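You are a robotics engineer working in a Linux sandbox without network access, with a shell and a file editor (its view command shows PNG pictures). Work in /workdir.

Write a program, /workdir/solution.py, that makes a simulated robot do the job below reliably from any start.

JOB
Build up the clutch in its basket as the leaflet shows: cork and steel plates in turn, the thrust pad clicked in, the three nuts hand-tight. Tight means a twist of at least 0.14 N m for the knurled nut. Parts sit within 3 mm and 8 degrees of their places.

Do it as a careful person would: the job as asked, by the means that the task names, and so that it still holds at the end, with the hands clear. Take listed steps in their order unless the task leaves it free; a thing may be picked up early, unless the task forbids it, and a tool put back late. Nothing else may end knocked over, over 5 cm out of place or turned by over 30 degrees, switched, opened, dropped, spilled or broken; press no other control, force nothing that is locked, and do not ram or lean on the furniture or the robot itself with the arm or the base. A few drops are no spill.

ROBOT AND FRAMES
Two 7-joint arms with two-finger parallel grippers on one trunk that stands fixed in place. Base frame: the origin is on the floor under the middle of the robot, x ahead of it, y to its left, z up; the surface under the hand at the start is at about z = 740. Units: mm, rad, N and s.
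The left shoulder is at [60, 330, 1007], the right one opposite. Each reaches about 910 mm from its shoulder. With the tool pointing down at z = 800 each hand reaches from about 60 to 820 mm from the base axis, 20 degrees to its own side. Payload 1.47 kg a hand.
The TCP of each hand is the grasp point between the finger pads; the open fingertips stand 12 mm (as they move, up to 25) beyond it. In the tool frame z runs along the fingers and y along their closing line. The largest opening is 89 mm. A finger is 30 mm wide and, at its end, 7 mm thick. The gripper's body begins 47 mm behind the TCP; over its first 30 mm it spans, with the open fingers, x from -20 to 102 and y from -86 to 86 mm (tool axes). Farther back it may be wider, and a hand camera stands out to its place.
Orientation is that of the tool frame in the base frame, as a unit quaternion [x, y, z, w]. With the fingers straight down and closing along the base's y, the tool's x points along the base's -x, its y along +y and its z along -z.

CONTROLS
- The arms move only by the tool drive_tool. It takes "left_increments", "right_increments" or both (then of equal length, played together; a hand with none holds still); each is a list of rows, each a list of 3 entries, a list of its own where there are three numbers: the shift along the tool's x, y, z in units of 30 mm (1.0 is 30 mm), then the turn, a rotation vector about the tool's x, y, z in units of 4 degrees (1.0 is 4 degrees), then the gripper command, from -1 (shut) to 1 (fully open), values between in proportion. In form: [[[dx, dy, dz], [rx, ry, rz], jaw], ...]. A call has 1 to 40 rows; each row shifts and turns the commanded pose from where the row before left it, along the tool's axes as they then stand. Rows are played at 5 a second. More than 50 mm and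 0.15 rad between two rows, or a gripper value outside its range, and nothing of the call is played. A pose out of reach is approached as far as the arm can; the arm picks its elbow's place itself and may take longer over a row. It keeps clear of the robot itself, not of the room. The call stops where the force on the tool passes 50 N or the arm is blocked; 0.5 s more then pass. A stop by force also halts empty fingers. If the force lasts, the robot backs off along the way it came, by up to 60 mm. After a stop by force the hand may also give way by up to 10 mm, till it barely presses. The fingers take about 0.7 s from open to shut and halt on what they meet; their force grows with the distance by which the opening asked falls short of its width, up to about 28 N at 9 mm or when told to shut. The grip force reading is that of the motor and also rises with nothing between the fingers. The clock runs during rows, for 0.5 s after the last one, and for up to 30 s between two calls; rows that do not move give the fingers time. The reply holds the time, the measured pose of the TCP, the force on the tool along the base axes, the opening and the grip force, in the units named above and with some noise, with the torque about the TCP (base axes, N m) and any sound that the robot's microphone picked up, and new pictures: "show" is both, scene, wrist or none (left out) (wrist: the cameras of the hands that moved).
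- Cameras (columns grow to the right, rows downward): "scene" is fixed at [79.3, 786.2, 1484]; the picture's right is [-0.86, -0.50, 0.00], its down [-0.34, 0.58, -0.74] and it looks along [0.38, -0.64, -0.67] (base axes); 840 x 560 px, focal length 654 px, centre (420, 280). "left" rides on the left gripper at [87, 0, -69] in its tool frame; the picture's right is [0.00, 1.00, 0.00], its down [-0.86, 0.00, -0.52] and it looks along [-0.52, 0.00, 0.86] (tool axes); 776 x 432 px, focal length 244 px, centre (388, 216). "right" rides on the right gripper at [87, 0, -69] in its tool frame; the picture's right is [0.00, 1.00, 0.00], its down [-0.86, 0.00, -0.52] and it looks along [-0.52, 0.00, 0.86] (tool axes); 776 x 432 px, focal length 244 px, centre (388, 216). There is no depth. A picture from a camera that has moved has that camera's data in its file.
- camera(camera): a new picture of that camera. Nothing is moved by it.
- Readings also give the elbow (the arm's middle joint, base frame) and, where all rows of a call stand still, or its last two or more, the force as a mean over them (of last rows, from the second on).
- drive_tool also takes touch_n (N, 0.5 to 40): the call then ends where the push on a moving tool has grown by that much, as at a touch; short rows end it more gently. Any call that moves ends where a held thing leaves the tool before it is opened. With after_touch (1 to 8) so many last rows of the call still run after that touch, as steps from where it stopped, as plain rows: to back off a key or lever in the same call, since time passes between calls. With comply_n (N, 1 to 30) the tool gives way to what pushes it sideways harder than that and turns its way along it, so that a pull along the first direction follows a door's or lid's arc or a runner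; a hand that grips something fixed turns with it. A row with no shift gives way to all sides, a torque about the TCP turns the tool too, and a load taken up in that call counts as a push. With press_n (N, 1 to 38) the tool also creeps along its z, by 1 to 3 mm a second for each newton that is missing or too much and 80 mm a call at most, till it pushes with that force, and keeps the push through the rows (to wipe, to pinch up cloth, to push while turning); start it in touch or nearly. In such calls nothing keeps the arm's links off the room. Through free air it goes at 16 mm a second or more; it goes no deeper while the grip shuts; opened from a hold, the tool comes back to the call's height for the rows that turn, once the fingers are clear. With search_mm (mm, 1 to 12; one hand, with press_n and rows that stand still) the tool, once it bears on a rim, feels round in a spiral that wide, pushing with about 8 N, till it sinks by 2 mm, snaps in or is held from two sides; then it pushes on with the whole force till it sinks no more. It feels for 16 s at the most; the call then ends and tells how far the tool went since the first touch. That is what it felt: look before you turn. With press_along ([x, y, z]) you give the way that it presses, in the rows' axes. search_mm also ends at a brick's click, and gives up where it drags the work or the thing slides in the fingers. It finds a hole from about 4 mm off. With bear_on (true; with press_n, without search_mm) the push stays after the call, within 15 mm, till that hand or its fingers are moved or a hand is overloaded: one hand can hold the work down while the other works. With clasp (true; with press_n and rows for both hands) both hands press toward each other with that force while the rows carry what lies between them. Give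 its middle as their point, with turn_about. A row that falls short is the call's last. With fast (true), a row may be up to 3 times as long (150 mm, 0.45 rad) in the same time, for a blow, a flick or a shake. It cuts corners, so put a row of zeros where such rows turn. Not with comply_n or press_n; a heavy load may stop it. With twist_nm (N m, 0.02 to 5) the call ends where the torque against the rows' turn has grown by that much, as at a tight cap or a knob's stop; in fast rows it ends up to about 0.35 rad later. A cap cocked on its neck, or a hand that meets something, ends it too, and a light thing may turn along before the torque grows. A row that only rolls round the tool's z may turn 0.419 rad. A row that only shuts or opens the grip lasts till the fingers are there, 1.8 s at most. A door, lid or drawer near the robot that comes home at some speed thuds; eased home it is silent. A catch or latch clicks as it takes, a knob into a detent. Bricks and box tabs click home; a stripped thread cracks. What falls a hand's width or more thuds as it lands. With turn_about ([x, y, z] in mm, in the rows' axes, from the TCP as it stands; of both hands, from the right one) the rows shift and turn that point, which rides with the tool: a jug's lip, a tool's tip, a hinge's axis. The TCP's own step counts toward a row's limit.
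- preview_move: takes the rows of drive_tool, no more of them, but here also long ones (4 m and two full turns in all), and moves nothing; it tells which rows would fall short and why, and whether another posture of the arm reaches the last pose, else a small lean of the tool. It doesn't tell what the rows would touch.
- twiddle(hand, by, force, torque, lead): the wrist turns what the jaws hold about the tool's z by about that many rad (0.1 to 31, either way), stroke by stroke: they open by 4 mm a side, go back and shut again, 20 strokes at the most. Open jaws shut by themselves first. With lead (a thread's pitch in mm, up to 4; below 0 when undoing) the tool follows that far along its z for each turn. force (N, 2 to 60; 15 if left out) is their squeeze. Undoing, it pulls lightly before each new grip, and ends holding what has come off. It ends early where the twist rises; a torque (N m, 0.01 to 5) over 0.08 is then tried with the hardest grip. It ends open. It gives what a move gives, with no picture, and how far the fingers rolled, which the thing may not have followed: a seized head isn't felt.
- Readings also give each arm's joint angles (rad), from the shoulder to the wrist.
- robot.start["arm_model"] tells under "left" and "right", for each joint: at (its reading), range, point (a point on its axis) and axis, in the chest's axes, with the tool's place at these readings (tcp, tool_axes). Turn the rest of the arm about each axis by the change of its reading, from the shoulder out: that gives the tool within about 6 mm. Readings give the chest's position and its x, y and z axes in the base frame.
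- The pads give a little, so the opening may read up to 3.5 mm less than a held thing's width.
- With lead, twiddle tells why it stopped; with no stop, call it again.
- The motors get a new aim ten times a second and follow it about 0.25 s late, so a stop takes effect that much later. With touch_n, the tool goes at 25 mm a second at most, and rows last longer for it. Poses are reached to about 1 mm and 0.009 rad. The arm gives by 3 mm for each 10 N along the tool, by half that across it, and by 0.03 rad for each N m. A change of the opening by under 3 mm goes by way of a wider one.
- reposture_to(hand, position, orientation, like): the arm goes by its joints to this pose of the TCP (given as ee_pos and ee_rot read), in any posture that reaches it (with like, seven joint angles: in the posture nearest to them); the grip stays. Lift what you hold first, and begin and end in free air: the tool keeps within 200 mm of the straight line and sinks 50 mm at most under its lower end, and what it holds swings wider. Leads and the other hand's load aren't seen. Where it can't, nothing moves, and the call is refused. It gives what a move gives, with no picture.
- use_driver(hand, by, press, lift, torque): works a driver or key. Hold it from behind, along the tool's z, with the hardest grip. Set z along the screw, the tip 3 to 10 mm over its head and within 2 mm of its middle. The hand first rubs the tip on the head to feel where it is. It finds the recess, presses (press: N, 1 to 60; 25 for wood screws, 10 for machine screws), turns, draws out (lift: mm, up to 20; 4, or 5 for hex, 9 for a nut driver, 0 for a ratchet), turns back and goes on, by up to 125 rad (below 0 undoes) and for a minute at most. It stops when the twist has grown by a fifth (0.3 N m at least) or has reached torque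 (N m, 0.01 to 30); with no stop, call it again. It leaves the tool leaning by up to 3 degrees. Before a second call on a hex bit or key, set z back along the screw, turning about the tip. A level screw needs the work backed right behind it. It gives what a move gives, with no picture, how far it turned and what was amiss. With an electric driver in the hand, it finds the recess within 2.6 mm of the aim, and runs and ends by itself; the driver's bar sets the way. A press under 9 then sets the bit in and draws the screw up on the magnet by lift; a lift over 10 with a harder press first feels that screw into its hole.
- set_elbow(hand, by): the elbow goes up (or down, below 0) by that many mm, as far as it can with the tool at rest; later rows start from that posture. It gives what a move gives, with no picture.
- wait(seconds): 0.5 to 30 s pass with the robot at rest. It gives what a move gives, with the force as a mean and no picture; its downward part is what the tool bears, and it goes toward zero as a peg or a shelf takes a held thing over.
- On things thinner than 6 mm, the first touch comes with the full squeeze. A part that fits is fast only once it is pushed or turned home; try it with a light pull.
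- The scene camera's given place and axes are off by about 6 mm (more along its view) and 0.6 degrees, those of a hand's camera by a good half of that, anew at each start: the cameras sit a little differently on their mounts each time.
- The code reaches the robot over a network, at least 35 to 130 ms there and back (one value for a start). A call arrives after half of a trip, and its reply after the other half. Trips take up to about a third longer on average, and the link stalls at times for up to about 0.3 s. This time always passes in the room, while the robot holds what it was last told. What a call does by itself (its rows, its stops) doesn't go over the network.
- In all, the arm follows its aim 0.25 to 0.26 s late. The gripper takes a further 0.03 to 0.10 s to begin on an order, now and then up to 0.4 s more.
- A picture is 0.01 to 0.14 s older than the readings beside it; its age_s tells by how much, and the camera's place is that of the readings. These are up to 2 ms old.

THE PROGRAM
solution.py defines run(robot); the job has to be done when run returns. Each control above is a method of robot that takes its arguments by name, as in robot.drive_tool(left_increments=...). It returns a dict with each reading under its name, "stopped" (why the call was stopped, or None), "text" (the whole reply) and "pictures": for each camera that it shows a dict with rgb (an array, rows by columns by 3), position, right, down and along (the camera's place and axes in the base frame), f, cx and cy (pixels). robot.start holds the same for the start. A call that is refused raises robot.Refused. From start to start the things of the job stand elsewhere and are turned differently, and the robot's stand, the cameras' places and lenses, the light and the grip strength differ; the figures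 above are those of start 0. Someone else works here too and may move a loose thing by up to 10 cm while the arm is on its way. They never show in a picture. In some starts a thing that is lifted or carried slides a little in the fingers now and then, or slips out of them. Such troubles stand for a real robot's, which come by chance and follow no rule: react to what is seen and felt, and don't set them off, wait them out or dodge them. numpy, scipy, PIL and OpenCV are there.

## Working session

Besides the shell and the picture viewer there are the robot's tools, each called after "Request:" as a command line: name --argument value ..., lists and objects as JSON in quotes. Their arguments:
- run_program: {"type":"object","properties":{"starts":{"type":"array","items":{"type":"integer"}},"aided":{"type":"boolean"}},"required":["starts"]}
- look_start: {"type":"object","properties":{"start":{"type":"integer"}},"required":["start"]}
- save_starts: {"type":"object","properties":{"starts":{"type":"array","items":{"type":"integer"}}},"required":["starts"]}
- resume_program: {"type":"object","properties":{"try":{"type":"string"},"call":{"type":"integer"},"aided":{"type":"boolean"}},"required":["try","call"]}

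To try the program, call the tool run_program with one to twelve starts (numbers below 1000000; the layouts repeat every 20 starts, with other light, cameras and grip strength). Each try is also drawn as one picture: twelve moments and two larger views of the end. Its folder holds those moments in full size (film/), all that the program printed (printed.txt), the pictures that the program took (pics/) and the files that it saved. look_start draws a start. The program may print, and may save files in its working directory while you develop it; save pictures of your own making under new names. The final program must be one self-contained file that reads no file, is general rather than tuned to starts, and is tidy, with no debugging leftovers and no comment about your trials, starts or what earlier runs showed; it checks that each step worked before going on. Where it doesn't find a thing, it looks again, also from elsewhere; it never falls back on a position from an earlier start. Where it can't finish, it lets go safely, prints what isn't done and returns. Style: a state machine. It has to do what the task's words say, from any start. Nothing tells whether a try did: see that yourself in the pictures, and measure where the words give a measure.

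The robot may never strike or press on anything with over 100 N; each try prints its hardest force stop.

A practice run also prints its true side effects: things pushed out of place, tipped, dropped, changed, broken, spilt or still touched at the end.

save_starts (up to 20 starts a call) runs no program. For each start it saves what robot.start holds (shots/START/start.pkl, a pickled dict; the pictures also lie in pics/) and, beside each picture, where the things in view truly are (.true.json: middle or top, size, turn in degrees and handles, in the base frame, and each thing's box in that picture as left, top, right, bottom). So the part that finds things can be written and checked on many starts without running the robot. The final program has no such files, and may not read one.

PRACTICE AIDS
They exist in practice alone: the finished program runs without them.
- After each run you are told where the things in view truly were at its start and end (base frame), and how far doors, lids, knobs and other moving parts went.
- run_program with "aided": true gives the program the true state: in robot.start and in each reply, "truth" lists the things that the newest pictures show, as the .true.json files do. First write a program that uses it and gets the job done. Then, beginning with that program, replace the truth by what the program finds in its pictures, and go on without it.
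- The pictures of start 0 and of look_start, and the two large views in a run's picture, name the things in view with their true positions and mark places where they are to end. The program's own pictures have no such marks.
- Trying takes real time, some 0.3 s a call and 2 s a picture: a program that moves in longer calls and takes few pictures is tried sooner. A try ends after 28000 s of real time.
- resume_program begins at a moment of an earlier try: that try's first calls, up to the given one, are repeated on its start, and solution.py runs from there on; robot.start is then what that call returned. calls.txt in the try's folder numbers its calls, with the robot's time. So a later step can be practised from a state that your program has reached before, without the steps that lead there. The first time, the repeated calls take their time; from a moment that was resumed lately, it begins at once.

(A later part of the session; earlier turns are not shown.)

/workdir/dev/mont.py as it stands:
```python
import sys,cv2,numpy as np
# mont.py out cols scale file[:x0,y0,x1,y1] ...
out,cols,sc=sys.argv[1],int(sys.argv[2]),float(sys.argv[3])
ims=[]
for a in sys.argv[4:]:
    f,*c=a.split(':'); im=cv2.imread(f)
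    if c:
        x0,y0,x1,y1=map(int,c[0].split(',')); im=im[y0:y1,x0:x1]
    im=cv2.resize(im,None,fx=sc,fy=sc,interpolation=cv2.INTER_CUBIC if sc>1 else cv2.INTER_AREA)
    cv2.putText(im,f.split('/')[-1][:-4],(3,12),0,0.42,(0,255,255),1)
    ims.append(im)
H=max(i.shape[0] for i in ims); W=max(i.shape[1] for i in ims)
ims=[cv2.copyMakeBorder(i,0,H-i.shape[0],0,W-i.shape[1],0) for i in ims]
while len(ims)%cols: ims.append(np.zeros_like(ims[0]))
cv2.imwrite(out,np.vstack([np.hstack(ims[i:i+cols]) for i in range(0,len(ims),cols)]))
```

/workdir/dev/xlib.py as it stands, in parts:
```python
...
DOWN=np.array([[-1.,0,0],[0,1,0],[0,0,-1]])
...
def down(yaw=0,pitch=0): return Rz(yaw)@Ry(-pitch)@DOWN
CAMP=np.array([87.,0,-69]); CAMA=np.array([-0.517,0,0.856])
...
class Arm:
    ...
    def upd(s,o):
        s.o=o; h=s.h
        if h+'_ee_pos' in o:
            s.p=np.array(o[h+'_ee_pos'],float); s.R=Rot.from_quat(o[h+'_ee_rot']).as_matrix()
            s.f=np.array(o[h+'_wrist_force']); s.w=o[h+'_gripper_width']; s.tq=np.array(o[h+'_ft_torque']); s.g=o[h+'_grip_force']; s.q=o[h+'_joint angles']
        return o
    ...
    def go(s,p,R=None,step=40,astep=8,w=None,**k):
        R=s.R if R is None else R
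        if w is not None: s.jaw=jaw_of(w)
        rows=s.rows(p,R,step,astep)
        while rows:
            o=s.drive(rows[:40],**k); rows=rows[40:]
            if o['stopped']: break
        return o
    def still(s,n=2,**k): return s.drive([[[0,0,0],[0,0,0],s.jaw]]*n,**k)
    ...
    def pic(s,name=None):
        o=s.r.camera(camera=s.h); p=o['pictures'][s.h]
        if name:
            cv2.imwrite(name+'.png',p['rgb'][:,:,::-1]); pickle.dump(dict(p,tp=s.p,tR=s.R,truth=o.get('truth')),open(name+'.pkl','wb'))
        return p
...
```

```bash
cd /workdir; python3 -c "
import pickle,cv2,numpy as np
ims=[]
for s in range(20):
    st=pickle.load(open(f'shots/{s}/start.pkl','rb'))
    im=cv2.resize(st['pictures']['right']['rgb'][:,:,::-1],(388,216),interpolation=cv2.INTER_AREA)
    cv2.putText(im,str(s),(3,15),0,0.6,(0,255,255),2)
    ims.append(im)
    print(s,st['right_ee_pos'],st['right_elbow'],st['right_joint angles'],st['left_elbow'],st['arm_model']['right']['point'][0],st['chest position'])
cv2.imwrite('v/a.png',np.vstack([np.hstack(ims[i*4:i*4+4]) for i in range(5)]))
"
```

```text
0 [403.8, -226.1, 1064.7] [66.1, -475.6, 1264.7] [1.347, -0.639, -0.771, 2.136, -0.431, 1.503, -2.426] [58.8, 353.1, 1307.1] [60.0, -330.0, 0.0] [-0.1, -0.0, 1006.9]
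1 [381.0, -90.7, 1083.3] [44.0, -357.4, 1302.9] [0.803, -0.267, -0.138, 1.983, -0.037, 1.424, -2.466] [17.1, 453.4, 1272.1] [60.0, -330.0, 0.0] [-0.0, -0.1, 1007.0]
2 [447.1, -119.1, 1005.2] [77.5, -325.9, 1304.4] [0.642, -0.119, -0.136, 2.061, -0.017, 1.199, -2.628] [79.7, 507.1, 1242.4] [60.0, -330.0, 0.0] [0.1, -0.0, 1007.1]
3 [430.7, -169.5, 1067.0] [89.6, -425.9, 1287.0] [1.471, -0.436, -0.86, 2.007, -0.33, 1.435, -2.436] [25.3, 438.5, 1280.5] [60.0, -330.0, 0.0] [-0.1, -0.1, 1007.0]
4 [382.8, -82.7, 1107.3] [49.5, -342.5, 1303.3] [0.754, -0.236, -0.087, 1.885, -0.021, 1.491, -2.47] [75.5, 495.9, 1257.2] [60.0, -330.0, 0.0] [0.0, 0.2, 1006.8]
5 [344.0, -187.4, 1108.7] [21.3, -450.2, 1276.0] [1.084, -0.6, -0.421, 2.117, -0.234, 1.583, -2.414] [81.9, 333.9, 1302.1] [60.0, -330.0, 0.0] [0.1, -0.1, 1007.0]
6 [451.0, -103.3, 1016.2] [81.8, -317.1, 1301.6] [0.527, -0.086, -0.002, 1.995, 0.0, 1.232, -2.616] [79.2, 488.2, 1256.9] [60.0, -330.0, 0.0] [0.1, -0.1, 1007.1]
7 [342.8, -189.2, 1110.8] [23.6, -454.2, 1276.0] [1.105, -0.613, -0.433, 2.114, -0.244, 1.595, -2.405] [47.7, 347.8, 1300.7] [60.0, -330.0, 0.0] [-0.2, 0.0, 1006.9]
8 [402.3, -228.7, 1060.2] [41.2, -453.2, 1274.9] [1.148, -0.559, -0.656, 2.164, -0.333, 1.443, -2.527] [75.7, 319.8, 1304.4] [60.0, -330.0, 0.0] [-0.2, -0.1, 1007.0]
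9 [375.5, -111.1, 1112.2] [45.4, -374.0, 1301.6] [0.929, -0.319, -0.262, 1.937, -0.082, 1.515, -2.457] [75.4, 418.8, 1288.9] [60.0, -330.0, 0.0] [-0.0, 0.0, 1007.2]
10 [379.4, -97.2, 1090.6] [44.6, -359.1, 1301.7] [0.803, -0.283, -0.145, 1.976, -0.04, 1.447, -2.473] [73.6, 493.6, 1253.5] [60.0, -330.0, 0.0] [0.1, -0.0, 1007.0]
11 [446.0, -124.0, 1038.2] [74.7, -336.2, 1302.5] [0.798, -0.148, -0.286, 1.99, -0.044, 1.293, -2.615] [12.9, 461.8, 1269.4] [60.0, -330.0, 0.0] [0.1, -0.0, 1007.0]
12 [410.9, -213.1, 1074.7] [34.8, -414.5, 1292.6] [0.974, -0.436, -0.517, 2.093, -0.213, 1.438, -2.615] [44.7, 390.4, 1296.8] [60.0, -330.0, 0.0] [-0.2, -0.1, 1007.1]
13 [438.8, -304.2, 1038.9] [31.2, -177.5, 1259.1] [-1.119, -0.641, 0.908, 2.145, 0.494, 1.445, 2.752] [52.5, 332.4, 1303.7] [60.0, -330.0, 0.0] [0.0, 0.0, 1006.9]
14 [435.5, -157.6, 1055.1] [94.0, -415.6, 1291.6] [1.497, -0.396, -0.89, 2.014, -0.311, 1.391, -2.438] [52.1, 395.0, 1299.6] [60.0, -330.0, 0.0] [-0.1, 0.1, 1006.9]
15 [395.3, -240.8, 1092.5] [42.3, -468.6, 1271.4] [1.208, -0.616, -0.668, 2.087, -0.365, 1.562, -2.503] [81.0, 333.2, 1305.0] [60.0, -330.0, 0.0] [-0.2, -0.1, 1006.9]
16 [448.3, -115.0, 1037.5] [76.2, -323.6, 1302.2] [0.648, -0.12, -0.133, 1.969, -0.016, 1.292, -2.621] [18.9, 515.3, 1237.1] [60.0, -330.0, 0.0] [-0.1, -0.0, 1006.9]
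17 [469.3, -260.1, 1015.6] [74.0, -417.0, 1290.6] [1.22, -0.372, -0.918, 2.112, -0.305, 1.276, -2.712] [40.5, 361.6, 1301.9] [60.0, -330.0, 0.0] [-0.0, -0.2, 1006.9]
18 [376.2, -108.6, 1089.4] [42.1, -376.9, 1302.2] [0.932, -0.325, -0.265, 2.005, -0.084, 1.45, -2.452] [72.2, 454.4, 1277.9] [60.0, -330.0, 0.0] [0.0, 0.1, 1007.1]
19 [426.3, -180.1, 1061.2] [88.1, -437.5, 1280.9] [1.452, -0.478, -0.848, 2.047, -0.356, 1.433, -2.428] [40.1, 363.7, 1301.5] [60.0, -330.0, 0.0] [-0.1, -0.1, 1007.1]
```

View /workdir/v/a.png

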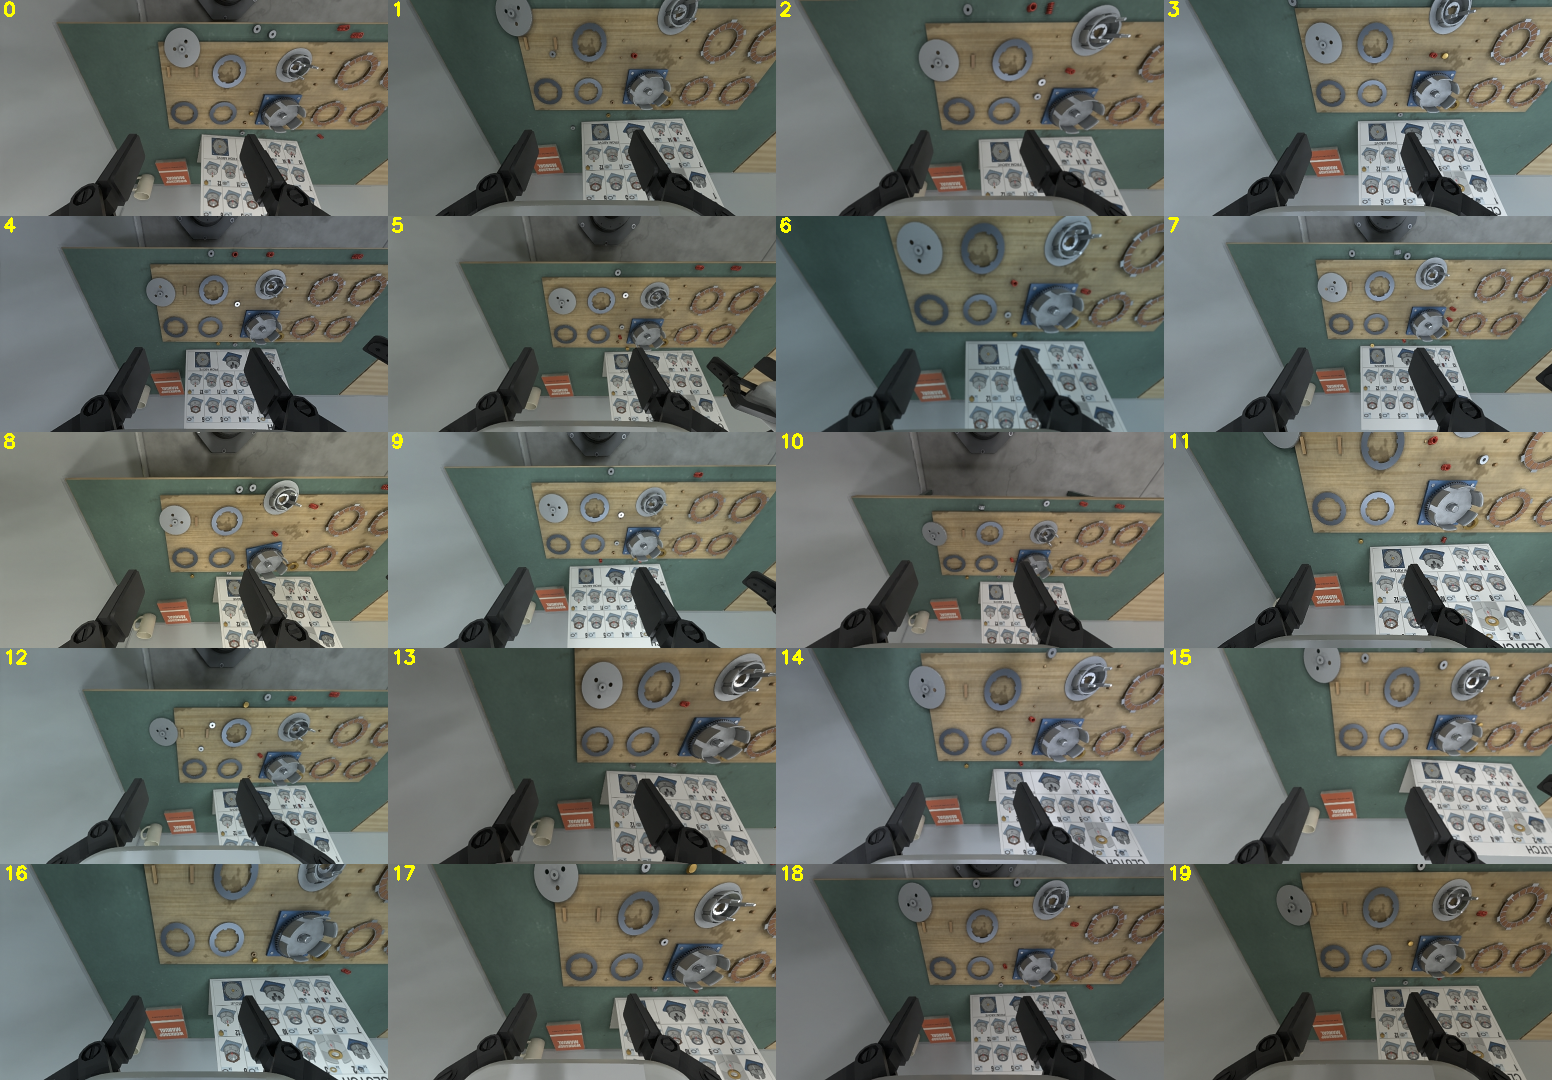

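```bash
cd /workdir/dev && cat >> xlib.py <<'E'
class Kin:
    def __init__(s,start,hand):
        m=start['arm_model'][hand]; c=np.array(start['chest position'])
        s.at=np.array(m['at']); s.lim=np.array(m['range']); s.pt=np.array(m['point'])+c; s.ax=np.array(m['axis']); s.ax/=np.linalg.norm(s.ax,axis=1)[:,None]
        s.tcp=np.array(m['tcp'])+c; s.R=np.array(m['tool_axes']).T
    def fk(s,q):
        R=np.eye(3); t=np.zeros(3); P=[];A=[]
        for i in range(7):
            P.append(R@s.pt[i]+t); A.append(R@s.ax[i])
            Ri=Rot.from_rotvec(s.ax[i]*(q[i]-s.at[i])).as_matrix()
            t=R@(s.pt[i]-Ri@s.pt[i])+t; R=R@Ri
        return R@s.tcp+t,R@s.R,np.array(P),np.array(A)
    def ik(s,p,R,q0=None,q3=0.):
        sh=s.pt[0]; az=math.atan2(p[1]-sh[1],p[0]-sh[0])
        if q0 is None:
            q0=np.array([az*s.ax[0][2],0.3,q3,1.8,0,1.1,0.]); 
            _,R0,_,A=s.fk(q0); q0[6]=Rot.from_matrix(R@R0.T).as_rotvec()@A[6]
        q=np.array(q0,float); q[2]=q3; free=[0,1,3,4,5,6]
        for it in range(60):
            t,Rq,P,A=s.fk(q); e=np.r_[p-t,300*Rot.from_matrix(R@Rq.T).as_rotvec()]
            if np.linalg.norm(e)<0.05: break
            J=np.vstack([np.cross(A,t-P).T,300*A.T])[:,free]
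            d=np.linalg.solve(J.T@J+100*np.eye(6),J.T@e); q[free]+=d*min(1,0.4/np.abs(d).max())
        q[6]=(q[6]+np.pi)%(2*np.pi)-np.pi
        return q,np.linalg.norm(e)
def repo(A,p,R):
    if not hasattr(A,'k'): A.k=Kin(A.r.start,A.h)
    q,e=A.k.ik(np.array(p,float),R); t0=A.o['t']
    o=A.upd(A.r.reposture_to(hand=A.h,position=list(map(float,p)),orientation=list(map(float,Rot.from_matrix(R).as_quat())),like=list(map(float,q))))
    print('repo',A.h,np.round(p),'want',q.round(2),round(e,2),'got',A.q,'err',(A.p-p).round(1),np.degrees(Rot.from_matrix(A.R@R.T).as_rotvec()).round(2),'dt',round(o['t']-t0,1),o['stopped'])
    return o
E
cat > x3.py <<'E'
def run(robot):
    L=Arm(robot,'left'); R=Arm(robot,'right')
    o=repo(R,R.p,down(20)); print(o['text'])
    repo(R,[330,-330,1000],down(20))
    for p in ([565,-260,850],[415,-120,850],[352,-258,850],[250,-300,850],[330,-330,1000]):
        R.go(p,down(20)); print(R.p,R.q,R.o['right_elbow'],R.o['stopped'])
    repo(L,[450,260,950],down(0))
    i=0
    def view(t,d,yaw,pitch,name):
        Rr=down(yaw,pitch); p=np.asarray(t,float)-Rr@(CAMP+CAMA*d)
        repo(L,p,Rr); L.pic(name)
    for yaw,pitch,d in [(0,-25,170),(0,0,170),(0,20,170),(90,-25,170),(90,0,170),(90,20,170),(180,0,170),(180,-25,170),(270,-20,170),(270,10,170),(45,-10,260)]:
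        view([415,260,762],d,yaw,pitch,f'cal{i}'); i+=1
    repo(L,[450,100,950],down(0))
    i=0
    for yaw,pitch,d in [(0,-25,170),(0,0,180),(0,30,180),(60,30,180),(120,10,180),(120,-25,170),(240,-20,170),(240,10,180),(300,30,180)]:
        view([398,70,790],d,yaw,pitch,f'hub{i}'); i+=1
    i=0
    for yaw,pitch,d in [(270,25,190),(270,-20,170),(90,-25,170),(90,25,190),(30,25,190),(0,0,180),(0,-25,170)]:
        view([550,70,790],d,yaw,pitch,f'bas{i}'); i+=1
    # fine positioning
    repo(L,[550,70,900],down(0))
    for tgt in ([540,80,880],[560,60,870],[560,62,870],[500,100,850]):
        tgt=np.array(tgt,float)
        for k in range(5):
            L.go(tgt,down(0)); print(k,(L.p-tgt).round(1),np.degrees(Rot.from_matrix(L.R@DOWN.T).as_rotvec()).round(2))
        L.still(3); print('still',(L.p-tgt).round(1))
E
cat xlib.py x3.py > ../solution.py; cd ..; python3 -c "
exec(open('dev/xlib.py').read())
st=pickle.load(open('shots/0/start.pkl','rb'))
for h in ('left','right'):
    k=Kin(st,h); print(k.fk(st[h+'_joint angles'])[0],st[h+'_ee_pos'])
    for y in (0,45,90,180,270,-45):
        print(y,k.ik(np.array([450,260,950.]),down(y)))
"
```

```text
[ 434.75046789  157.85126813 1033.36181481] [435.1, 157.9, 1034.0]
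0 (array([ 1.77308882e-01, -2.24794675e-01,  0.00000000e+00,  2.32882485e+00,
       -6.72331071e-06,  1.03737120e+00, -2.96424332e+00]), np.float64(0.04768550474703162))
45 (array([ 1.77447142e-01, -2.24674312e-01,  0.00000000e+00,  2.32870961e+00,
       -6.75691401e-06,  1.03736609e+00, -2.17870683e+00]), np.float64(0.04756593651886056))
90 (array([ 1.77482266e-01, -2.24456404e-01,  0.00000000e+00,  2.32850094e+00,
       -6.80217884e-06,  1.03735692e+00, -1.39327349e+00]), np.float64(0.047350177462012574))
180 (array([ 1.77233371e-01, -2.24220916e-01,  0.00000000e+00,  2.32827539e+00,
       -6.85758698e-06,  1.03734708e+00,  1.77273974e-01]), np.float64(0.047117951271661726))
270 (array([ 1.77059921e-01, -2.24559093e-01,  0.00000000e+00,  2.32859927e+00,
       -6.82054297e-06,  1.03736128e+00,  1.74789685e+00]), np.float64(0.047451956468293026))
-45 (array([ 1.77148429e-01, -2.24746941e-01,  0.00000000e+00,  2.32877914e+00,
       -6.80146537e-06,  1.03736920e+00,  2.53338354e+00]), np.float64(0.04763813282309684))
[ 403.49687625 -226.42563933 1064.45697508] [403.8, -226.1, 1064.7]
0 (array([ 9.86578878e-01,  1.14557682e+00,  0.00000000e+00,  3.18455960e-01,
       -8.71245286e-06,  1.67381493e+00, -2.15495891e+00]), np.float64(12.834273275256333))
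45 (array([ 9.86551640e-01,  1.14551753e+00,  0.00000000e+00,  3.18578111e-01,
       -8.65569588e-06,  1.67375459e+00, -2.94038403e+00]), np.float64(12.858495745496068))
90 (array([ 9.86547060e-01,  1.14542129e+00,  0.00000000e+00,  3.18776534e-01,
       -8.64592946e-06,  1.67365648e+00,  2.55739856e+00]), np.float64(12.898092143285997))
180 (array([ 9.86601758e-01,  1.14533184e+00,  0.00000000e+00,  3.18961153e-01,
       -8.75883238e-06,  1.67356510e+00,  9.86656343e-01]), np.float64(12.935212915825014))
270 (array([ 9.86633578e-01,  1.14548603e+00,  0.00000000e+00,  3.18643040e-01,
       -8.82556967e-06,  1.67372249e+00, -5.84108476e-01]), np.float64(12.871418660229859))
-45 (array([ 9.86612819e-01,  1.14556369e+00,  0.00000000e+00,  3.18483012e-01,
       -8.78290176e-06,  1.67380157e+00, -1.36952717e+00]), np.float64(12.839627700654882))
```

```bash
cd /workdir/dev && sed -i 's/down(20)/down(-25)/g' x3.py && cat xlib.py x3.py > ../solution.py
```

```text
(no output)
```

Request:
run_program --starts '[0]' --aided true

```text
start 0: the program ran to its end; ended at 97 s after 88 calls; force stops 0; side effects: none; picture: runs/006_start0/film.png
truly, at the start (base frame, mm): clutch basket middle [550.0, 70.0, 784.0], turned -90.0 degrees; thrust washer middle [608.0, 170.0, 762.0], turned -90.0 degrees; clutch hub middle [398.0, 70.0, 781.0], turned -70.0 degrees; cork plate middle [415.0, 260.0, 761.0], turned -60.0 degrees; steel plate middle [415.0, -120.0, 761.0], turned -78.0 degrees; cork plate middle [565.0, 260.0, 761.0], turned -63.0 degrees; steel plate middle [565.0, -120.0, 761.0], turned -107.0 degrees; cork plate middle [415.0, 400.0, 761.0], turned -57.0 degrees; steel plate middle [565.0, -260.0, 761.0], turned -40.0 degrees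; cork plate middle [565.0, 400.0, 761.0], turned -61.0 degrees; pressure plate middle [352.0, -258.0, 761.0], turned 90.0 degrees; clutch spring middle [319.0, 208.0, 750.0], turned 61.0 degrees; clutch spring middle [302.0, 162.0, 750.0], turned 92.0 degrees; clutch spring middle [684.0, 306.0, 750.0], turned -84.0 degrees; thrust pad middle [562.0, -18.0, 759.0], turned -122.0 degrees; knurled nut middle [668.0, -25.0, 745.0], turned 133.0 degrees
truly, at the end (base frame, mm): clutch basket middle [550.0, 70.0, 784.0], turned -90.0 degrees; thrust washer middle [608.0, 170.0, 762.0], turned -90.0 degrees; clutch hub middle [398.0, 70.0, 781.0], turned -70.0 degrees; cork plate middle [415.0, 260.0, 761.0], turned -60.0 degrees; steel plate middle [415.0, -120.0, 761.0], turned -78.0 degrees; cork plate middle [565.0, 260.0, 761.0], turned -63.0 degrees; steel plate middle [565.0, -120.0, 761.0], turned -107.0 degrees; cork plate middle [415.0, 400.0, 761.0], turned -57.0 degrees; steel plate middle [565.0, -260.0, 761.0], turned -40.0 degrees; cork plate middle [565.0, 400.0, 761.0], turned -61.0 degrees; pressure plate middle [352.0, -258.0, 761.0], turned 90.0 degrees; clutch spring middle [319.0, 208.0, 750.0], turned 61.0 degrees; clutch spring middle [302.0, 162.0, 750.0], turned 92.0 degrees; clutch spring middle [684.0, 306.0, 750.0], turned -84.0 degrees; thrust pad middle [562.0, -18.0, 759.0], turned -122.0 degrees; knurled nut middle [668.0, -25.0, 745.0], turned 133.0 degrees
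 [374. 111. 861.] want [ 0.65 -0.29  0.    2.82  1.02  0.23  1.78] 0.0 got [0.639, -0.29, 0.01, 2.819, 1.026, 0.232, 1.782] err [-0.4 -0.1  0.3] [-0.07  0.07  0.1 ] dt 1.8 None
repo left [550. 120. 870.] want [0.27 0.27 0.   2.06 0.61 0.79 1.42] 0.0 got [0.302, 0.269, -0.03, 2.053, 0.621, 0.798, 1.41] err [ 0.4 -0.3 -0. ] [-0.07  0.1   0.06] dt 1.8 None
repo left [550.  45. 862.] want [ 0.64  0.59  0.    1.52 -0.29  1.26  2.33] 0.0 got [0.632, 0.592, 0.005, 1.517, -0.298, 1.262, 2.334] err [-0.1 -0.1  0.2] [ 0.19 -0.01  0.08] dt 2.0 None
repo left [550. 102. 860.] want [ 0.31  0.3   0.    2.04  0.62  0.76 -1.71] 0.0 got [0.302, 0.298, 0.01, 2.046, 0.62, 0.757, -1.703] err [ 0.  -0.   0.4] [0.01 0.05 0.24] dt 5.5 None
repo left [550.  20. 870.] want [ 0.7   0.69  0.    1.33 -0.33  1.41 -0.77] 0.02 got [0.691, 0.7, 0.005, 1.328, -0.337, 1.417, -0.77] err [ 0.3 -0.4 -0.8] [0.15 0.14 0.11] dt 2.1 None
repo left [507.  45. 870.] want [ 0.69  0.24  0.    2.1  -0.62  0.74 -1.47] 0.0 got [0.653, 0.239, 0.04, 2.098, -0.639, 0.749, -1.468] err [-0.3 -0.1  0.2] [ 0.2  -0.06 -0.27] dt 1.8 None
repo left [544.  70. 875.] want [ 0.49  0.36  0.    1.85 -0.    0.93 -2.65] 0.01 got [0.428, 0.358, 0.072, 1.852, -0.028, 0.934, -2.63] err [-0.3  0.  -0.2] [-0.11  0.11  0.  ] dt 2.2 None
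repo left [582.  70. 860.] want [ 0.39  0.88  0.    1.03  0.16  1.64 -2.77] 0.01 got [0.394, 0.88, -0.002, 1.03, 0.164, 1.637, -2.77] err [ 0.4 -0.3 -0.2] [ 0.02 -0.04  0.11] dt 1.9 None
repo left [550  70 900] want [ 0.49  0.34  0.    1.79 -0.    1.   -2.65] 0.0 got [0.524, 0.347, -0.042, 1.789, 0.017, 1.011, -2.667] err [ 0.   0.5 -0.5] [0.11 0.34 0.  ] dt 1.8 None
0 [ 1.6 -0.5  0.2] [-0.11 -0.46 -0.11]
1 [-0.5  0.3 -0.5] [ 0.11  0.34 -0.11]
2 [-0.3  0.2  0.6] [ 0.   -0.23  0.34]
3 [-0.3  0.1  0.6] [ 0.   -0.23 -0.23]
4 [ 0.9 -0.6 -0.2] [-0.23  0.11  0.11]
still [ 0.9 -0.4 -0.5]
0 [-0.2 -0.7  0.5] [0.34 0.23 0.11]
1 [-0.9  0.5 -0.7] [-0.23 -0.11  0.11]
2 [ 0.8 -0.1  0.7] [-0.23 -0.11  0.11]
3 [-0.9  0.3 -0.7] [ 0.23  0.23 -0.46]
4 [ 0.8  0.  -0.4] [-0.23 -0.11  0.11]
still [ 0.6  0.1 -0.6]
0 [-0.3 -0.3  0.5] [0.34 0.23 0.11]
1 [-0.4 -0.3  0.6] [-0.23 -0.11  0.11]
2 [-0.4 -0.4 -0.9] [-0.11 -0.11  0.11]
3 [0.6 0.  0.4] [ 0.34  0.23 -0.46]
4 [0.2 0.9 0.2] [-0.23 -0.11  0.11]
still [0.3 0.9 0.3]
0 [ 0.1  0.3 -2.3] [-0.23 -0.34  0.11]
1 [-0.9 -0.6  0.5] [0.34 0.11 0.11]
2 [0.4 0.1 0.5] [ 0.   -0.11 -0.23]
3 [0.4 0.1 0.4] [ 0.    0.   -0.23]
4 [0.5 0.1 0.4] [-0.34  0.34  0.34]
still [0.5 0.1 0.4]
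```

```bash
cd /workdir/runs/006_start0; grep -v '^[0-4] \[' printed.txt | sed -n '1p;19,45p' | cut -c1-230; python3 ../../dev/mont.py ../../v/a.png 4 1.7 $(for i in 0 1 2 3 4 5 6 7 8; do echo hub$i.png:268,96,508,336; done) $(for i in 0 1 2 3 4 5 6; do echo bas$i.png:268,96,508,336; done)
```

```text
repo right [ 404. -226. 1065.] want [ 0.29 -0.41  0.    2.16 -0.    1.39 -2.41] 0.0 got [0.309, -0.405, -0.014, 2.157, -0.005, 1.389, -2.403] err [ 0.4  0.2 -0.2] [ 0.02  0.11 -0.18] dt 1.9 None
chest position: [-0.1, -0.0, 1006.9]
chest axes: [[1.0, 0.0, 0.0], [0.0, 1.0, 0.0], [0.0, 0.0, 1.0]]
repo right [ 330 -330 1000] want [ 0.   -0.73  0.    2.56 -0.    1.31 -2.71] 0.0 got [0.04, -0.735, -0.033, 2.566, -0.019, 1.309, -2.683] err [-0.2 -0.2 -0.3] [ 0.22 -0.05 -0.18] dt 1.3 None
[ 566.8 -257.4  849.1] [0.12, 0.29, 0.026, 2.032, -0.021, 0.827, -2.552] [192.9, -314.4, 1273.0] None
[ 414.3 -121.8  851.4] [0.326, -0.019, 0.204, 2.428, 0.005, 0.728, -2.176] [100.0, -303.7, 1300.2] None
[ 351.5 -257.   848.6] [0.22, -0.393, 0.024, 2.801, 0.023, 0.726, -2.478] [-4.4, -345.2, 1302.1] None
[ 248.  -299.2  850. ] [0.171, -1.0, 0.0, 3.121, -0.009, 1.021, -2.529] [-152.0, -367.1, 1206.5] None
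[ 330.8 -333.8 1001.1] [0.112, -0.73, -0.098, 2.555, -0.065, 1.318, -2.649] [-95.0, -353.9, 1259.0] None
repo left [450 260 950] want [ 0.18 -0.22  0.    2.33 -0.    1.04 -2.96] 0.05 got [0.199, -0.225, -0.023, 2.328, -0.003, 1.038, -2.962] err [0.  0.4 0. ] [-0.11  0.    0.  ] dt 13.0 None
repo left [447. 260. 832.] want [ 0.14  0.27  0.    2.08  0.07  1.22 -3.03] 0.0 got [0.178, 0.276, -0.037, 2.082, 0.075, 1.218, -3.044] err [-0.   0.5 -0.5] [-0.14  0.07 -0.09] dt 1.4 None
repo left [414. 260. 839.] want [ 0.19 -0.14  0.    2.61 -0.    0.67 -2.95] 0.01 got [0.211, -0.141, -0.014, 2.608, -0.01, 0.677, -2.934] err [-0.1 -0.2  0.3] [0.34 0.   0.11] dt 1.5 None
repo left [388. 260. 834.] want [ 0.18 -0.37  0.    2.98 -0.33  0.2  -2.65] 0.02 got [0.204, -0.365, -0.031, 2.978, -0.363, 0.195, -2.625] err [-0.2  0.4 -0. ] [ 0.   -0.04  0.  ] dt 1.5 None
repo left [415. 292. 832.] want [-0.09 -0.08  0.    2.59  0.64  0.79 -2.16] 0.04 got [-0.056, -0.084, -0.037, 2.592, 0.628, 0.782, -2.143] err [ 0.4  0.4 -0. ] [0.25 0.13 0.22] dt 2.1 None
repo left [415. 259. 839.] want [ 0.2  -0.14  0.    2.6  -0.    0.67 -1.37] 0.01 got [0.157, -0.134, 0.04, 2.602, 0.01, 0.677, -1.381] err [-0.1 -0.2 -0.4] [0.   0.16 0.16] dt 1.9 None
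repo left [415. 233. 834.] want [ 0.42 -0.    0.    2.47 -0.42  0.87 -0.85] 0.0 got [0.218, -0.005, 0.204, 2.468, -0.417, 0.871, -0.85] err [-0.2 -0.2 -0.1] [-0.13  0.04 -0.24] dt 1.5 None
repo left [416. 260. 839.] want [ 0.19 -0.14  0.    2.6  -0.    0.67  0.19] 0.0 got [0.091, -0.138, 0.103, 2.606, 0.026, 0.674, 0.175] err [-0.5  0.4 -0.1] [-0.11  0.    0.11] dt 2.2 None
repo left [383. 260. 832.] want [ 0.1  -0.37  0.    3.03 -0.68  0.07  0.77] 0.01 got [0.096, -0.375, 0.009, 3.032, -0.663, 0.066, 0.757] err [-0.8 -0.3 -0.2] [0.   0.04 0.  ] dt 1.7 None
repo left [415. 235. 834.] want [ 0.42 -0.01  0.    2.47 -0.42  0.87  2.29] 0.0 got [0.342, -0.009, 0.077, 2.468, -0.417, 0.873, 2.288] err [ 0.  -0.4  0.1] [-0.13  0.01 -0.08] dt 2.6 None
repo left [415. 274. 837.] want [ 0.08 -0.15  0.    2.63  0.28  0.67  1.43] 0.0 got [0.103, -0.147, -0.021, 2.625, 0.278, 0.668, 1.438] err [-0.1  0.1 -0. ] [-0.06  0.18  0.23] dt 2.0 None
repo left [401. 246. 921.] want [ 0.16 -0.27  0.    2.44  0.16  1.08 -2.28] 0.0 got [0.211, -0.269, -0.049, 2.443, 0.148, 1.068, -2.267] err [ 0.4 -0.1  0.1] [-0.06 -0.33  0.12] dt 5.1 None
repo left [450 100 950] want [ 0.53 -0.04  0.    2.13 -0.    1.05 -2.61] 0.0 got [0.412, -0.031, 0.124, 2.128, 0.002, 1.051, -2.608] err [-0.5 -1.1 -0.4] [0.34 0.23 0.  ] dt 1.3 None
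repo left [430.  70. 860.] want [ 0.51  0.36  0.    1.87  0.22  1.3  -2.73] 0.0 got [0.48, 0.361, 0.033, 1.873, 0.208, 1.297, -2.721] err [ 0.1 -0.5  0.1] [-0.09  0.07  0.14] dt 1.3 None
repo left [392.  70. 875.] want [ 0.66 -0.03  0.    2.36 -0.    0.81 -2.48] 0.0 got [0.595, -0.031, 0.07, 2.361, 0.003, 0.81, -2.484] err [-0.3 -0.1 -0.2] [-0.11  0.   -0.23] dt 1.5 None
repo left [350.  70. 861.] want [ 0.82 -0.23  0.    2.72 -0.97  0.46 -1.48] 0.03 got [0.792, -0.23, 0.03, 2.723, -0.955, 0.461, -1.485] err [-0.3 -0.1 -0.2] [0.27 0.09 0.31] dt 2.1 None
repo left [374.  29. 861.] want [ 0.98  0.2   0.    2.14 -0.52  1.11 -0.8 ] 0.0 got [0.949, 0.204, 0.033, 2.135, -0.529, 1.115, -0.799] err [ 0.3 -0.1  0.1] [ 0.04  0.06 -0.01] dt 1.9 None
repo left [408.  52. 873.] want [ 0.7   0.16  0.    2.11 -0.07  1.04 -0.31] 0.0 got [0.771, 0.164, -0.073, 2.101, -0.054, 1.047, -0.319] err [ 0.1 -0.  -0.1] [0.09 0.28 0.04] dt 1.5 None
repo left [382.  97. 860.] want [ 0.64 -0.23  0.    2.76  0.7   0.26 -1.05] 0.02 got [0.649, -0.229, -0.014, 2.761, 0.688, 0.265, -1.047] err [ 0.2  0.4 -0. ] [0.01 0.2  0.01] dt 1.8 None
```

View /workdir/v/a.png

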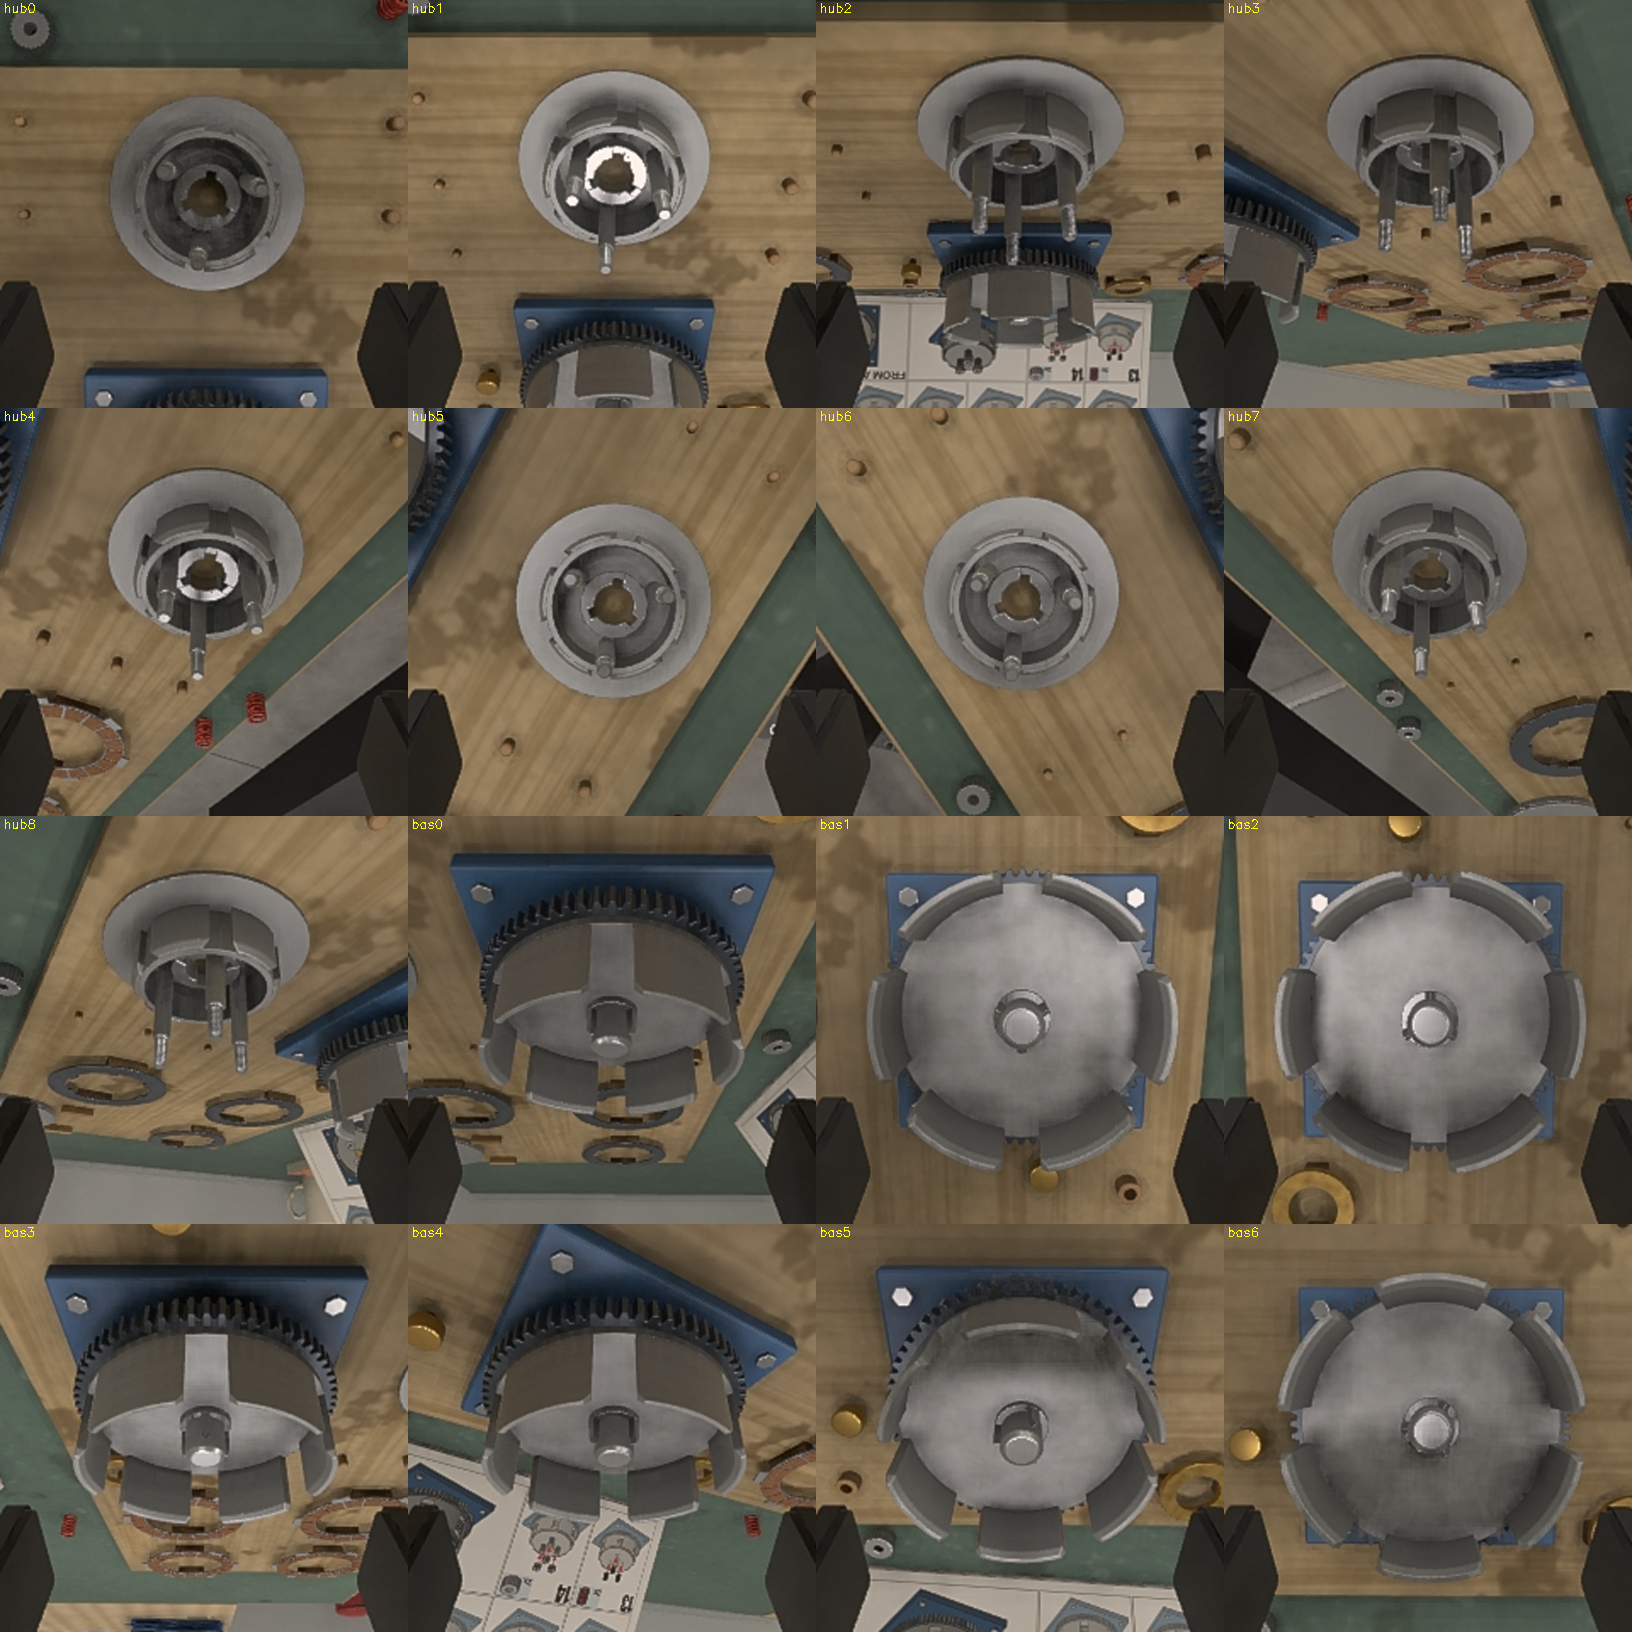

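```bash
cd /workdir/dev && cat > xvis.py <<'E'
import numpy as np, cv2, pickle
from scipy.spatial.transform import Rotation as Rot
from scipy.optimize import least_squares
class View:
    def __init__(s,p,d=None):
        s.raw=p; s.rgb=p['rgb']; s.p0=np.array(p['position'],float); s.R0=np.array([p['right'],p['down'],p['along']],float).T
        u,_,vt=np.linalg.svd(s.R0); s.R0=u@vt
        s.f0=p['f']; s.c0=np.array([p['cx'],p['cy']],float); s.set(np.zeros(10) if d is None else d)
        s.im=cv2.GaussianBlur(np.sqrt(s.rgb.astype(np.float32)*255),(0,0),0.6)
    def set(s,d):
        d=np.r_[d,np.zeros(10-len(d))]
        s.p=s.p0+s.R0@d[:3]; s.R=s.R0@Rot.from_rotvec(np.radians(d[3:6])).as_matrix(); s.f=s.f0+d[6]; s.k=d[7]*0.01; s.c=s.c0+d[8:10]-0.5
    def proj(s,X):
        c=(X-s.p)@s.R; n=c[...,:2]/c[...,2:]
        return n*(1+s.k*(n**2).sum(-1,keepdims=True))*s.f+s.c
    def ray(s,uv):
        n=(np.asarray(uv,float)-s.c)/s.f
        return np.concatenate([n,np.ones_like(n[...,:1])],-1)@s.R.T
    def onz(s,uv,z):
        d=s.ray(uv); return s.p+d*((z-s.p[2])/d[...,2:])
    def at(s,uv,im=None):
        uv=uv.astype(np.float32); sh=uv.shape[:-1]; im=s.im if im is None else im
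        uv=uv.reshape(sh[0],-1,2)
        return cv2.remap(im,uv[...,0],uv[...,1],cv2.INTER_LINEAR,borderMode=cv2.BORDER_REPLICATE).reshape(*sh,-1)
    def edges(s,X,T,w):
        u=s.proj(X); t=s.proj(X+0.1*T)-u; t/=np.linalg.norm(t,axis=1)[:,None]; n=np.c_[t[:,1],-t[:,0]]
        o=np.arange(-w-1,w+1.01,0.25); pr=s.at(u[:,None]+n[:,None]*o[None,:,None])
        g=np.linalg.norm(pr[:,4:]-pr[:,:-4],axis=2); oo=o[2:-2]
        k=np.argmax((g*np.exp(-(oo/(1.2*w))**2))[:,1:-1],1)+1; i=np.arange(len(k))
        for _ in range(3):
            k=np.clip(k+(g[i,k+1]>g[i,k])*1-((g[i,k-1]>g[i,k])&(g[i,k-1]>g[i,k+1]))*1,1,len(oo)-2)
        a,b,c=g[i,k-1],g[i,k],g[i,k+1]
        off=oo[k]+0.25*np.clip(0.5*(a-c)/np.minimum(a-2*b+c,-1e-6),-1,1)
        return u+n*off[:,None],n,b
    def ortho(s,c,z,half,ppm=8,yaw=0):
        g=np.arange(-half,half,1/ppm)+0.5/ppm; a,b=np.meshgrid(g,-g); ca,sa=np.cos(np.radians(yaw)),np.sin(np.radians(yaw))
        X=np.stack([c[0]+ca*a-sa*b,c[1]+sa*a+ca*b,np.full_like(a,z)],-1); u=s.proj(X).astype(np.float32)
        return cv2.remap(s.rgb[:,:,::-1],u[...,0],u[...,1],cv2.INTER_CUBIC)
def arc(r,z,a0=0,a1=360,c=(0,0),ds=1.5):
    n=max(2,int(abs(a1-a0)*np.pi/180*r/ds)); a=np.radians(a0+(a1-a0)*(np.arange(n)+.5)/n)
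    return np.c_[c[0]+r*np.cos(a),c[1]+r*np.sin(a),np.full(n,z),-np.sin(a),np.cos(a),np.zeros(n)]
def seg(a,b,ds=1.0,n=None):
    a=np.array(a,float); b=np.array(b,float); L=np.linalg.norm(b-a); n=n or max(1,int(L/ds)); t=(np.arange(n)+.5)/n
    return np.c_[a+(b-a)*t[:,None],np.tile((b-a)/L,(n,1))]
def arcn(r,z,a0,a1,n,c=(0,0)):
    a=np.radians(a0+(a1-a0)*(np.arange(n)+.5)/n)
    return np.c_[c[0]+r*np.cos(a),c[1]+r*np.sin(a),np.full(n,z),-np.sin(a),np.cos(a),np.zeros(n)]
def rz(a): return Rot.from_euler('z',a,degrees=True).as_matrix()
def rep(m,k): return np.vstack([np.c_[m[:,:3]@rz(360*i/k).T,m[:,3:]@rz(360*i/k).T] for i in range(k)])
def place(m,p,yaw): R=rz(yaw); return m[:,:3]@R.T+np.array(p),m[:,3:]@R.T
def load(f,d=None): return View(pickle.load(open(f,'rb')),d)
def draw(v,X,c,half=100,sc=4,col=(0,255,0)):
    u0=v.proj(np.array(c,float)); M=np.array([[sc,0,half*sc-sc*u0[0]],[0,sc,half*sc-sc*u0[1]]])
    im=cv2.warpAffine(v.rgb[:,:,::-1],M,(2*half*sc,2*half*sc),flags=cv2.INTER_CUBIC)
    for u in v.proj(X):
        q=(u-u0)*sc+half*sc; cv2.circle(im,(int(q[0]*16),int(q[1]*16)),10,col,-1,cv2.LINE_AA,4)
    return im
E
cat > cal1.py <<'E'
from xvis import *
V=[load(f'../runs/006_start0/cal{i}.pkl') for i in range(11)]
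def model(x):
    ro,ri,rt,hw=x
    m=np.vstack([arcn(ro,0,12,48,20),arcn(ri,0,0,60,24),seg([rt,-hw+1,0],[rt,hw-1,0],n=8),seg([ro+1,-hw,0],[rt-1,-hw,0],n=3),seg([rt-1,hw,0],[ro+1,hw,0],n=3)])
    return rep(m,6)
x=np.r_[np.zeros(10),415,260,763,-60,49,35.5,55,7]
def pts(x): return place(model(x[14:]),x[10:13],x[13])
for it,(w,free) in enumerate([(8,6),(5,6),(3,6),(2,6),(1.5,6),(1.5,6),(1.5,7),(1.5,8),(1.5,10)]):
    X,T=pts(x); obs=[]
    for v in V:
        v.set(x[:10]); u,n,g=v.edges(X,T,w)
        # only edges whose side wall faces away from the camera, or seen from above
        N=np.cross(T,[0,0,1.]); r=np.linalg.norm(X[:,:2]-x[10:12],axis=1); N[r<40]*=-1
        d=v.p-X; d/=np.linalg.norm(d,axis=1)[:,None]
        ok=(g>6)&((N*d).sum(1)<0.05); obs.append((u,n,ok))
    idx=list(range(free))+list(range(10,14))+(list(range(14,18)) if it>2 else [])
    def res(y):
        z=x.copy(); z[idx]=y; X,T=pts(z); r=[]
        for v,(u,n,ok) in zip(V,obs):
            v.set(z[:10]); r.append(((v.proj(X)-u)*n).sum(1)[ok])
        return np.concatenate(r)
    s=least_squares(res,x[idx],loss='soft_l1',f_scale=0.3); x[idx]=s.x
    print(x.round(2),np.median(np.abs(s.fun)).round(3),len(s.fun))
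    if it==5: np.save('cal0.npy',x[:10]); xx=x.copy()
x=xx; X,T=pts(x)
for v in V:
    v.set(x[:10]); u,n,g=v.edges(X,T,1.5)
    N=np.cross(T,[0,0,1.]); r=np.linalg.norm(X[:,:2]-x[10:12],axis=1); N[r<40]*=-1
    d=v.p-X; d/=np.linalg.norm(d,axis=1)[:,None]; ok=(g>6)&((N*d).sum(1)<0.05)
    s=least_squares(lambda y:((v.proj(place(model(x[14:]),y[:3],y[3])[0])-u)*n).sum(1)[ok],x[10:14],loss='soft_l1',f_scale=0.3)
    print((s.x-x[10:14]).round(2),np.median(np.abs(s.fun)).round(3))
E
python3 cal1.py
```

```text
[-1.1100e+00  1.6000e-01 -3.1000e-01  1.2000e-01  1.4000e-01 -4.2000e-01
  0.0000e+00  0.0000e+00  0.0000e+00  0.0000e+00  4.1441e+02  2.5947e+02
  7.6275e+02 -5.9760e+01  4.9000e+01  3.5500e+01  5.5000e+01  7.0000e+00] 0.477 2185
[-1.1100e+00  2.1000e-01 -3.2000e-01  1.4000e-01  1.3000e-01 -4.2000e-01
  0.0000e+00  0.0000e+00  0.0000e+00  0.0000e+00  4.1439e+02  2.5946e+02
  7.6284e+02 -5.9750e+01  4.9000e+01  3.5500e+01  5.5000e+01  7.0000e+00] 0.418 2185
[-1.2300e+00  4.6000e-01 -4.9000e-01  2.1000e-01  1.7000e-01 -3.9000e-01
  0.0000e+00  0.0000e+00  0.0000e+00  0.0000e+00  4.1439e+02  2.5946e+02
  7.6297e+02 -5.9760e+01  4.9000e+01  3.5500e+01  5.5000e+01  7.0000e+00] 0.374 2176
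[-1.2400e+00  3.5000e-01 -7.9000e-01  1.8000e-01  1.6000e-01 -3.9000e-01
  0.0000e+00  0.0000e+00  0.0000e+00  0.0000e+00  4.1440e+02  2.5946e+02
  7.6300e+02 -5.9770e+01  4.9160e+01  3.5540e+01  5.4980e+01  6.8400e+00] 0.344 2180
[-1.2100e+00  3.5000e-01 -7.1000e-01  1.8000e-01  1.5000e-01 -3.5000e-01
  0.0000e+00  0.0000e+00  0.0000e+00  0.0000e+00  4.1440e+02  2.5946e+02
  7.6301e+02 -5.9810e+01  4.9140e+01  3.5470e+01  5.4950e+01  6.8400e+00] 0.306 2170
[-1.1600e+00  3.3000e-01 -6.3000e-01  1.8000e-01  1.4000e-01 -3.5000e-01
  0.0000e+00  0.0000e+00  0.0000e+00  0.0000e+00  4.1440e+02  2.5946e+02
  7.6301e+02 -5.9820e+01  4.9120e+01  3.5440e+01  5.4920e+01  6.8400e+00] 0.305 2171
[-1.1400e+00  3.8000e-01 -7.9000e-01  1.9000e-01  1.3000e-01 -3.5000e-01
 -2.7200e+00  0.0000e+00  0.0000e+00  0.0000e+00  4.1439e+02  2.5946e+02
  7.6310e+02 -5.9820e+01  4.9700e+01  3.5860e+01  5.5560e+01  6.9000e+00] 0.3 2173
[-1.1600e+00 -9.0000e-02  4.6600e+00  3.0000e-02  1.3000e-01 -3.9000e-01
 -9.8200e+00 -2.3090e+01  0.0000e+00  0.0000e+00  4.1439e+02  2.5946e+02
  7.6317e+02 -5.9780e+01  5.0630e+01  3.6070e+01  5.6920e+01  7.0200e+00] 0.303 2172
[-1.1900e+00 -1.6000e-01  5.6000e+00 -8.2000e-01 -6.7000e-01 -3.6000e-01
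 -7.8900e+00 -2.7520e+01 -3.3700e+00  3.4200e+00  4.1440e+02  2.5946e+02
  7.6306e+02 -5.9810e+01  5.0170e+01  3.5630e+01  5.6450e+01  6.9600e+00] 0.302 2191
[-0.   -0.09  0.21 -0.02] 0.33
[ 0.1   0.22 -0.24  0.03] 0.182
[-0.18 -0.1   0.24  0.01] 0.256
[-0.1   0.03 -0.32  0.01] 0.307
[0.08 0.05 0.03 0.06] 0.285
[ 0.05 -0.36  0.04 -0.03] 0.333
[-0.02 -0.01  0.08 -0.05] 0.175
[ 0.05  0.13 -0.25  0.04] 0.342
[-0.19 -0.04 -0.27 -0.08] 0.309
[0.22 0.4  0.74 0.07] 0.308
[-0.1  -0.07 -0.09  0.09] 0.245
```

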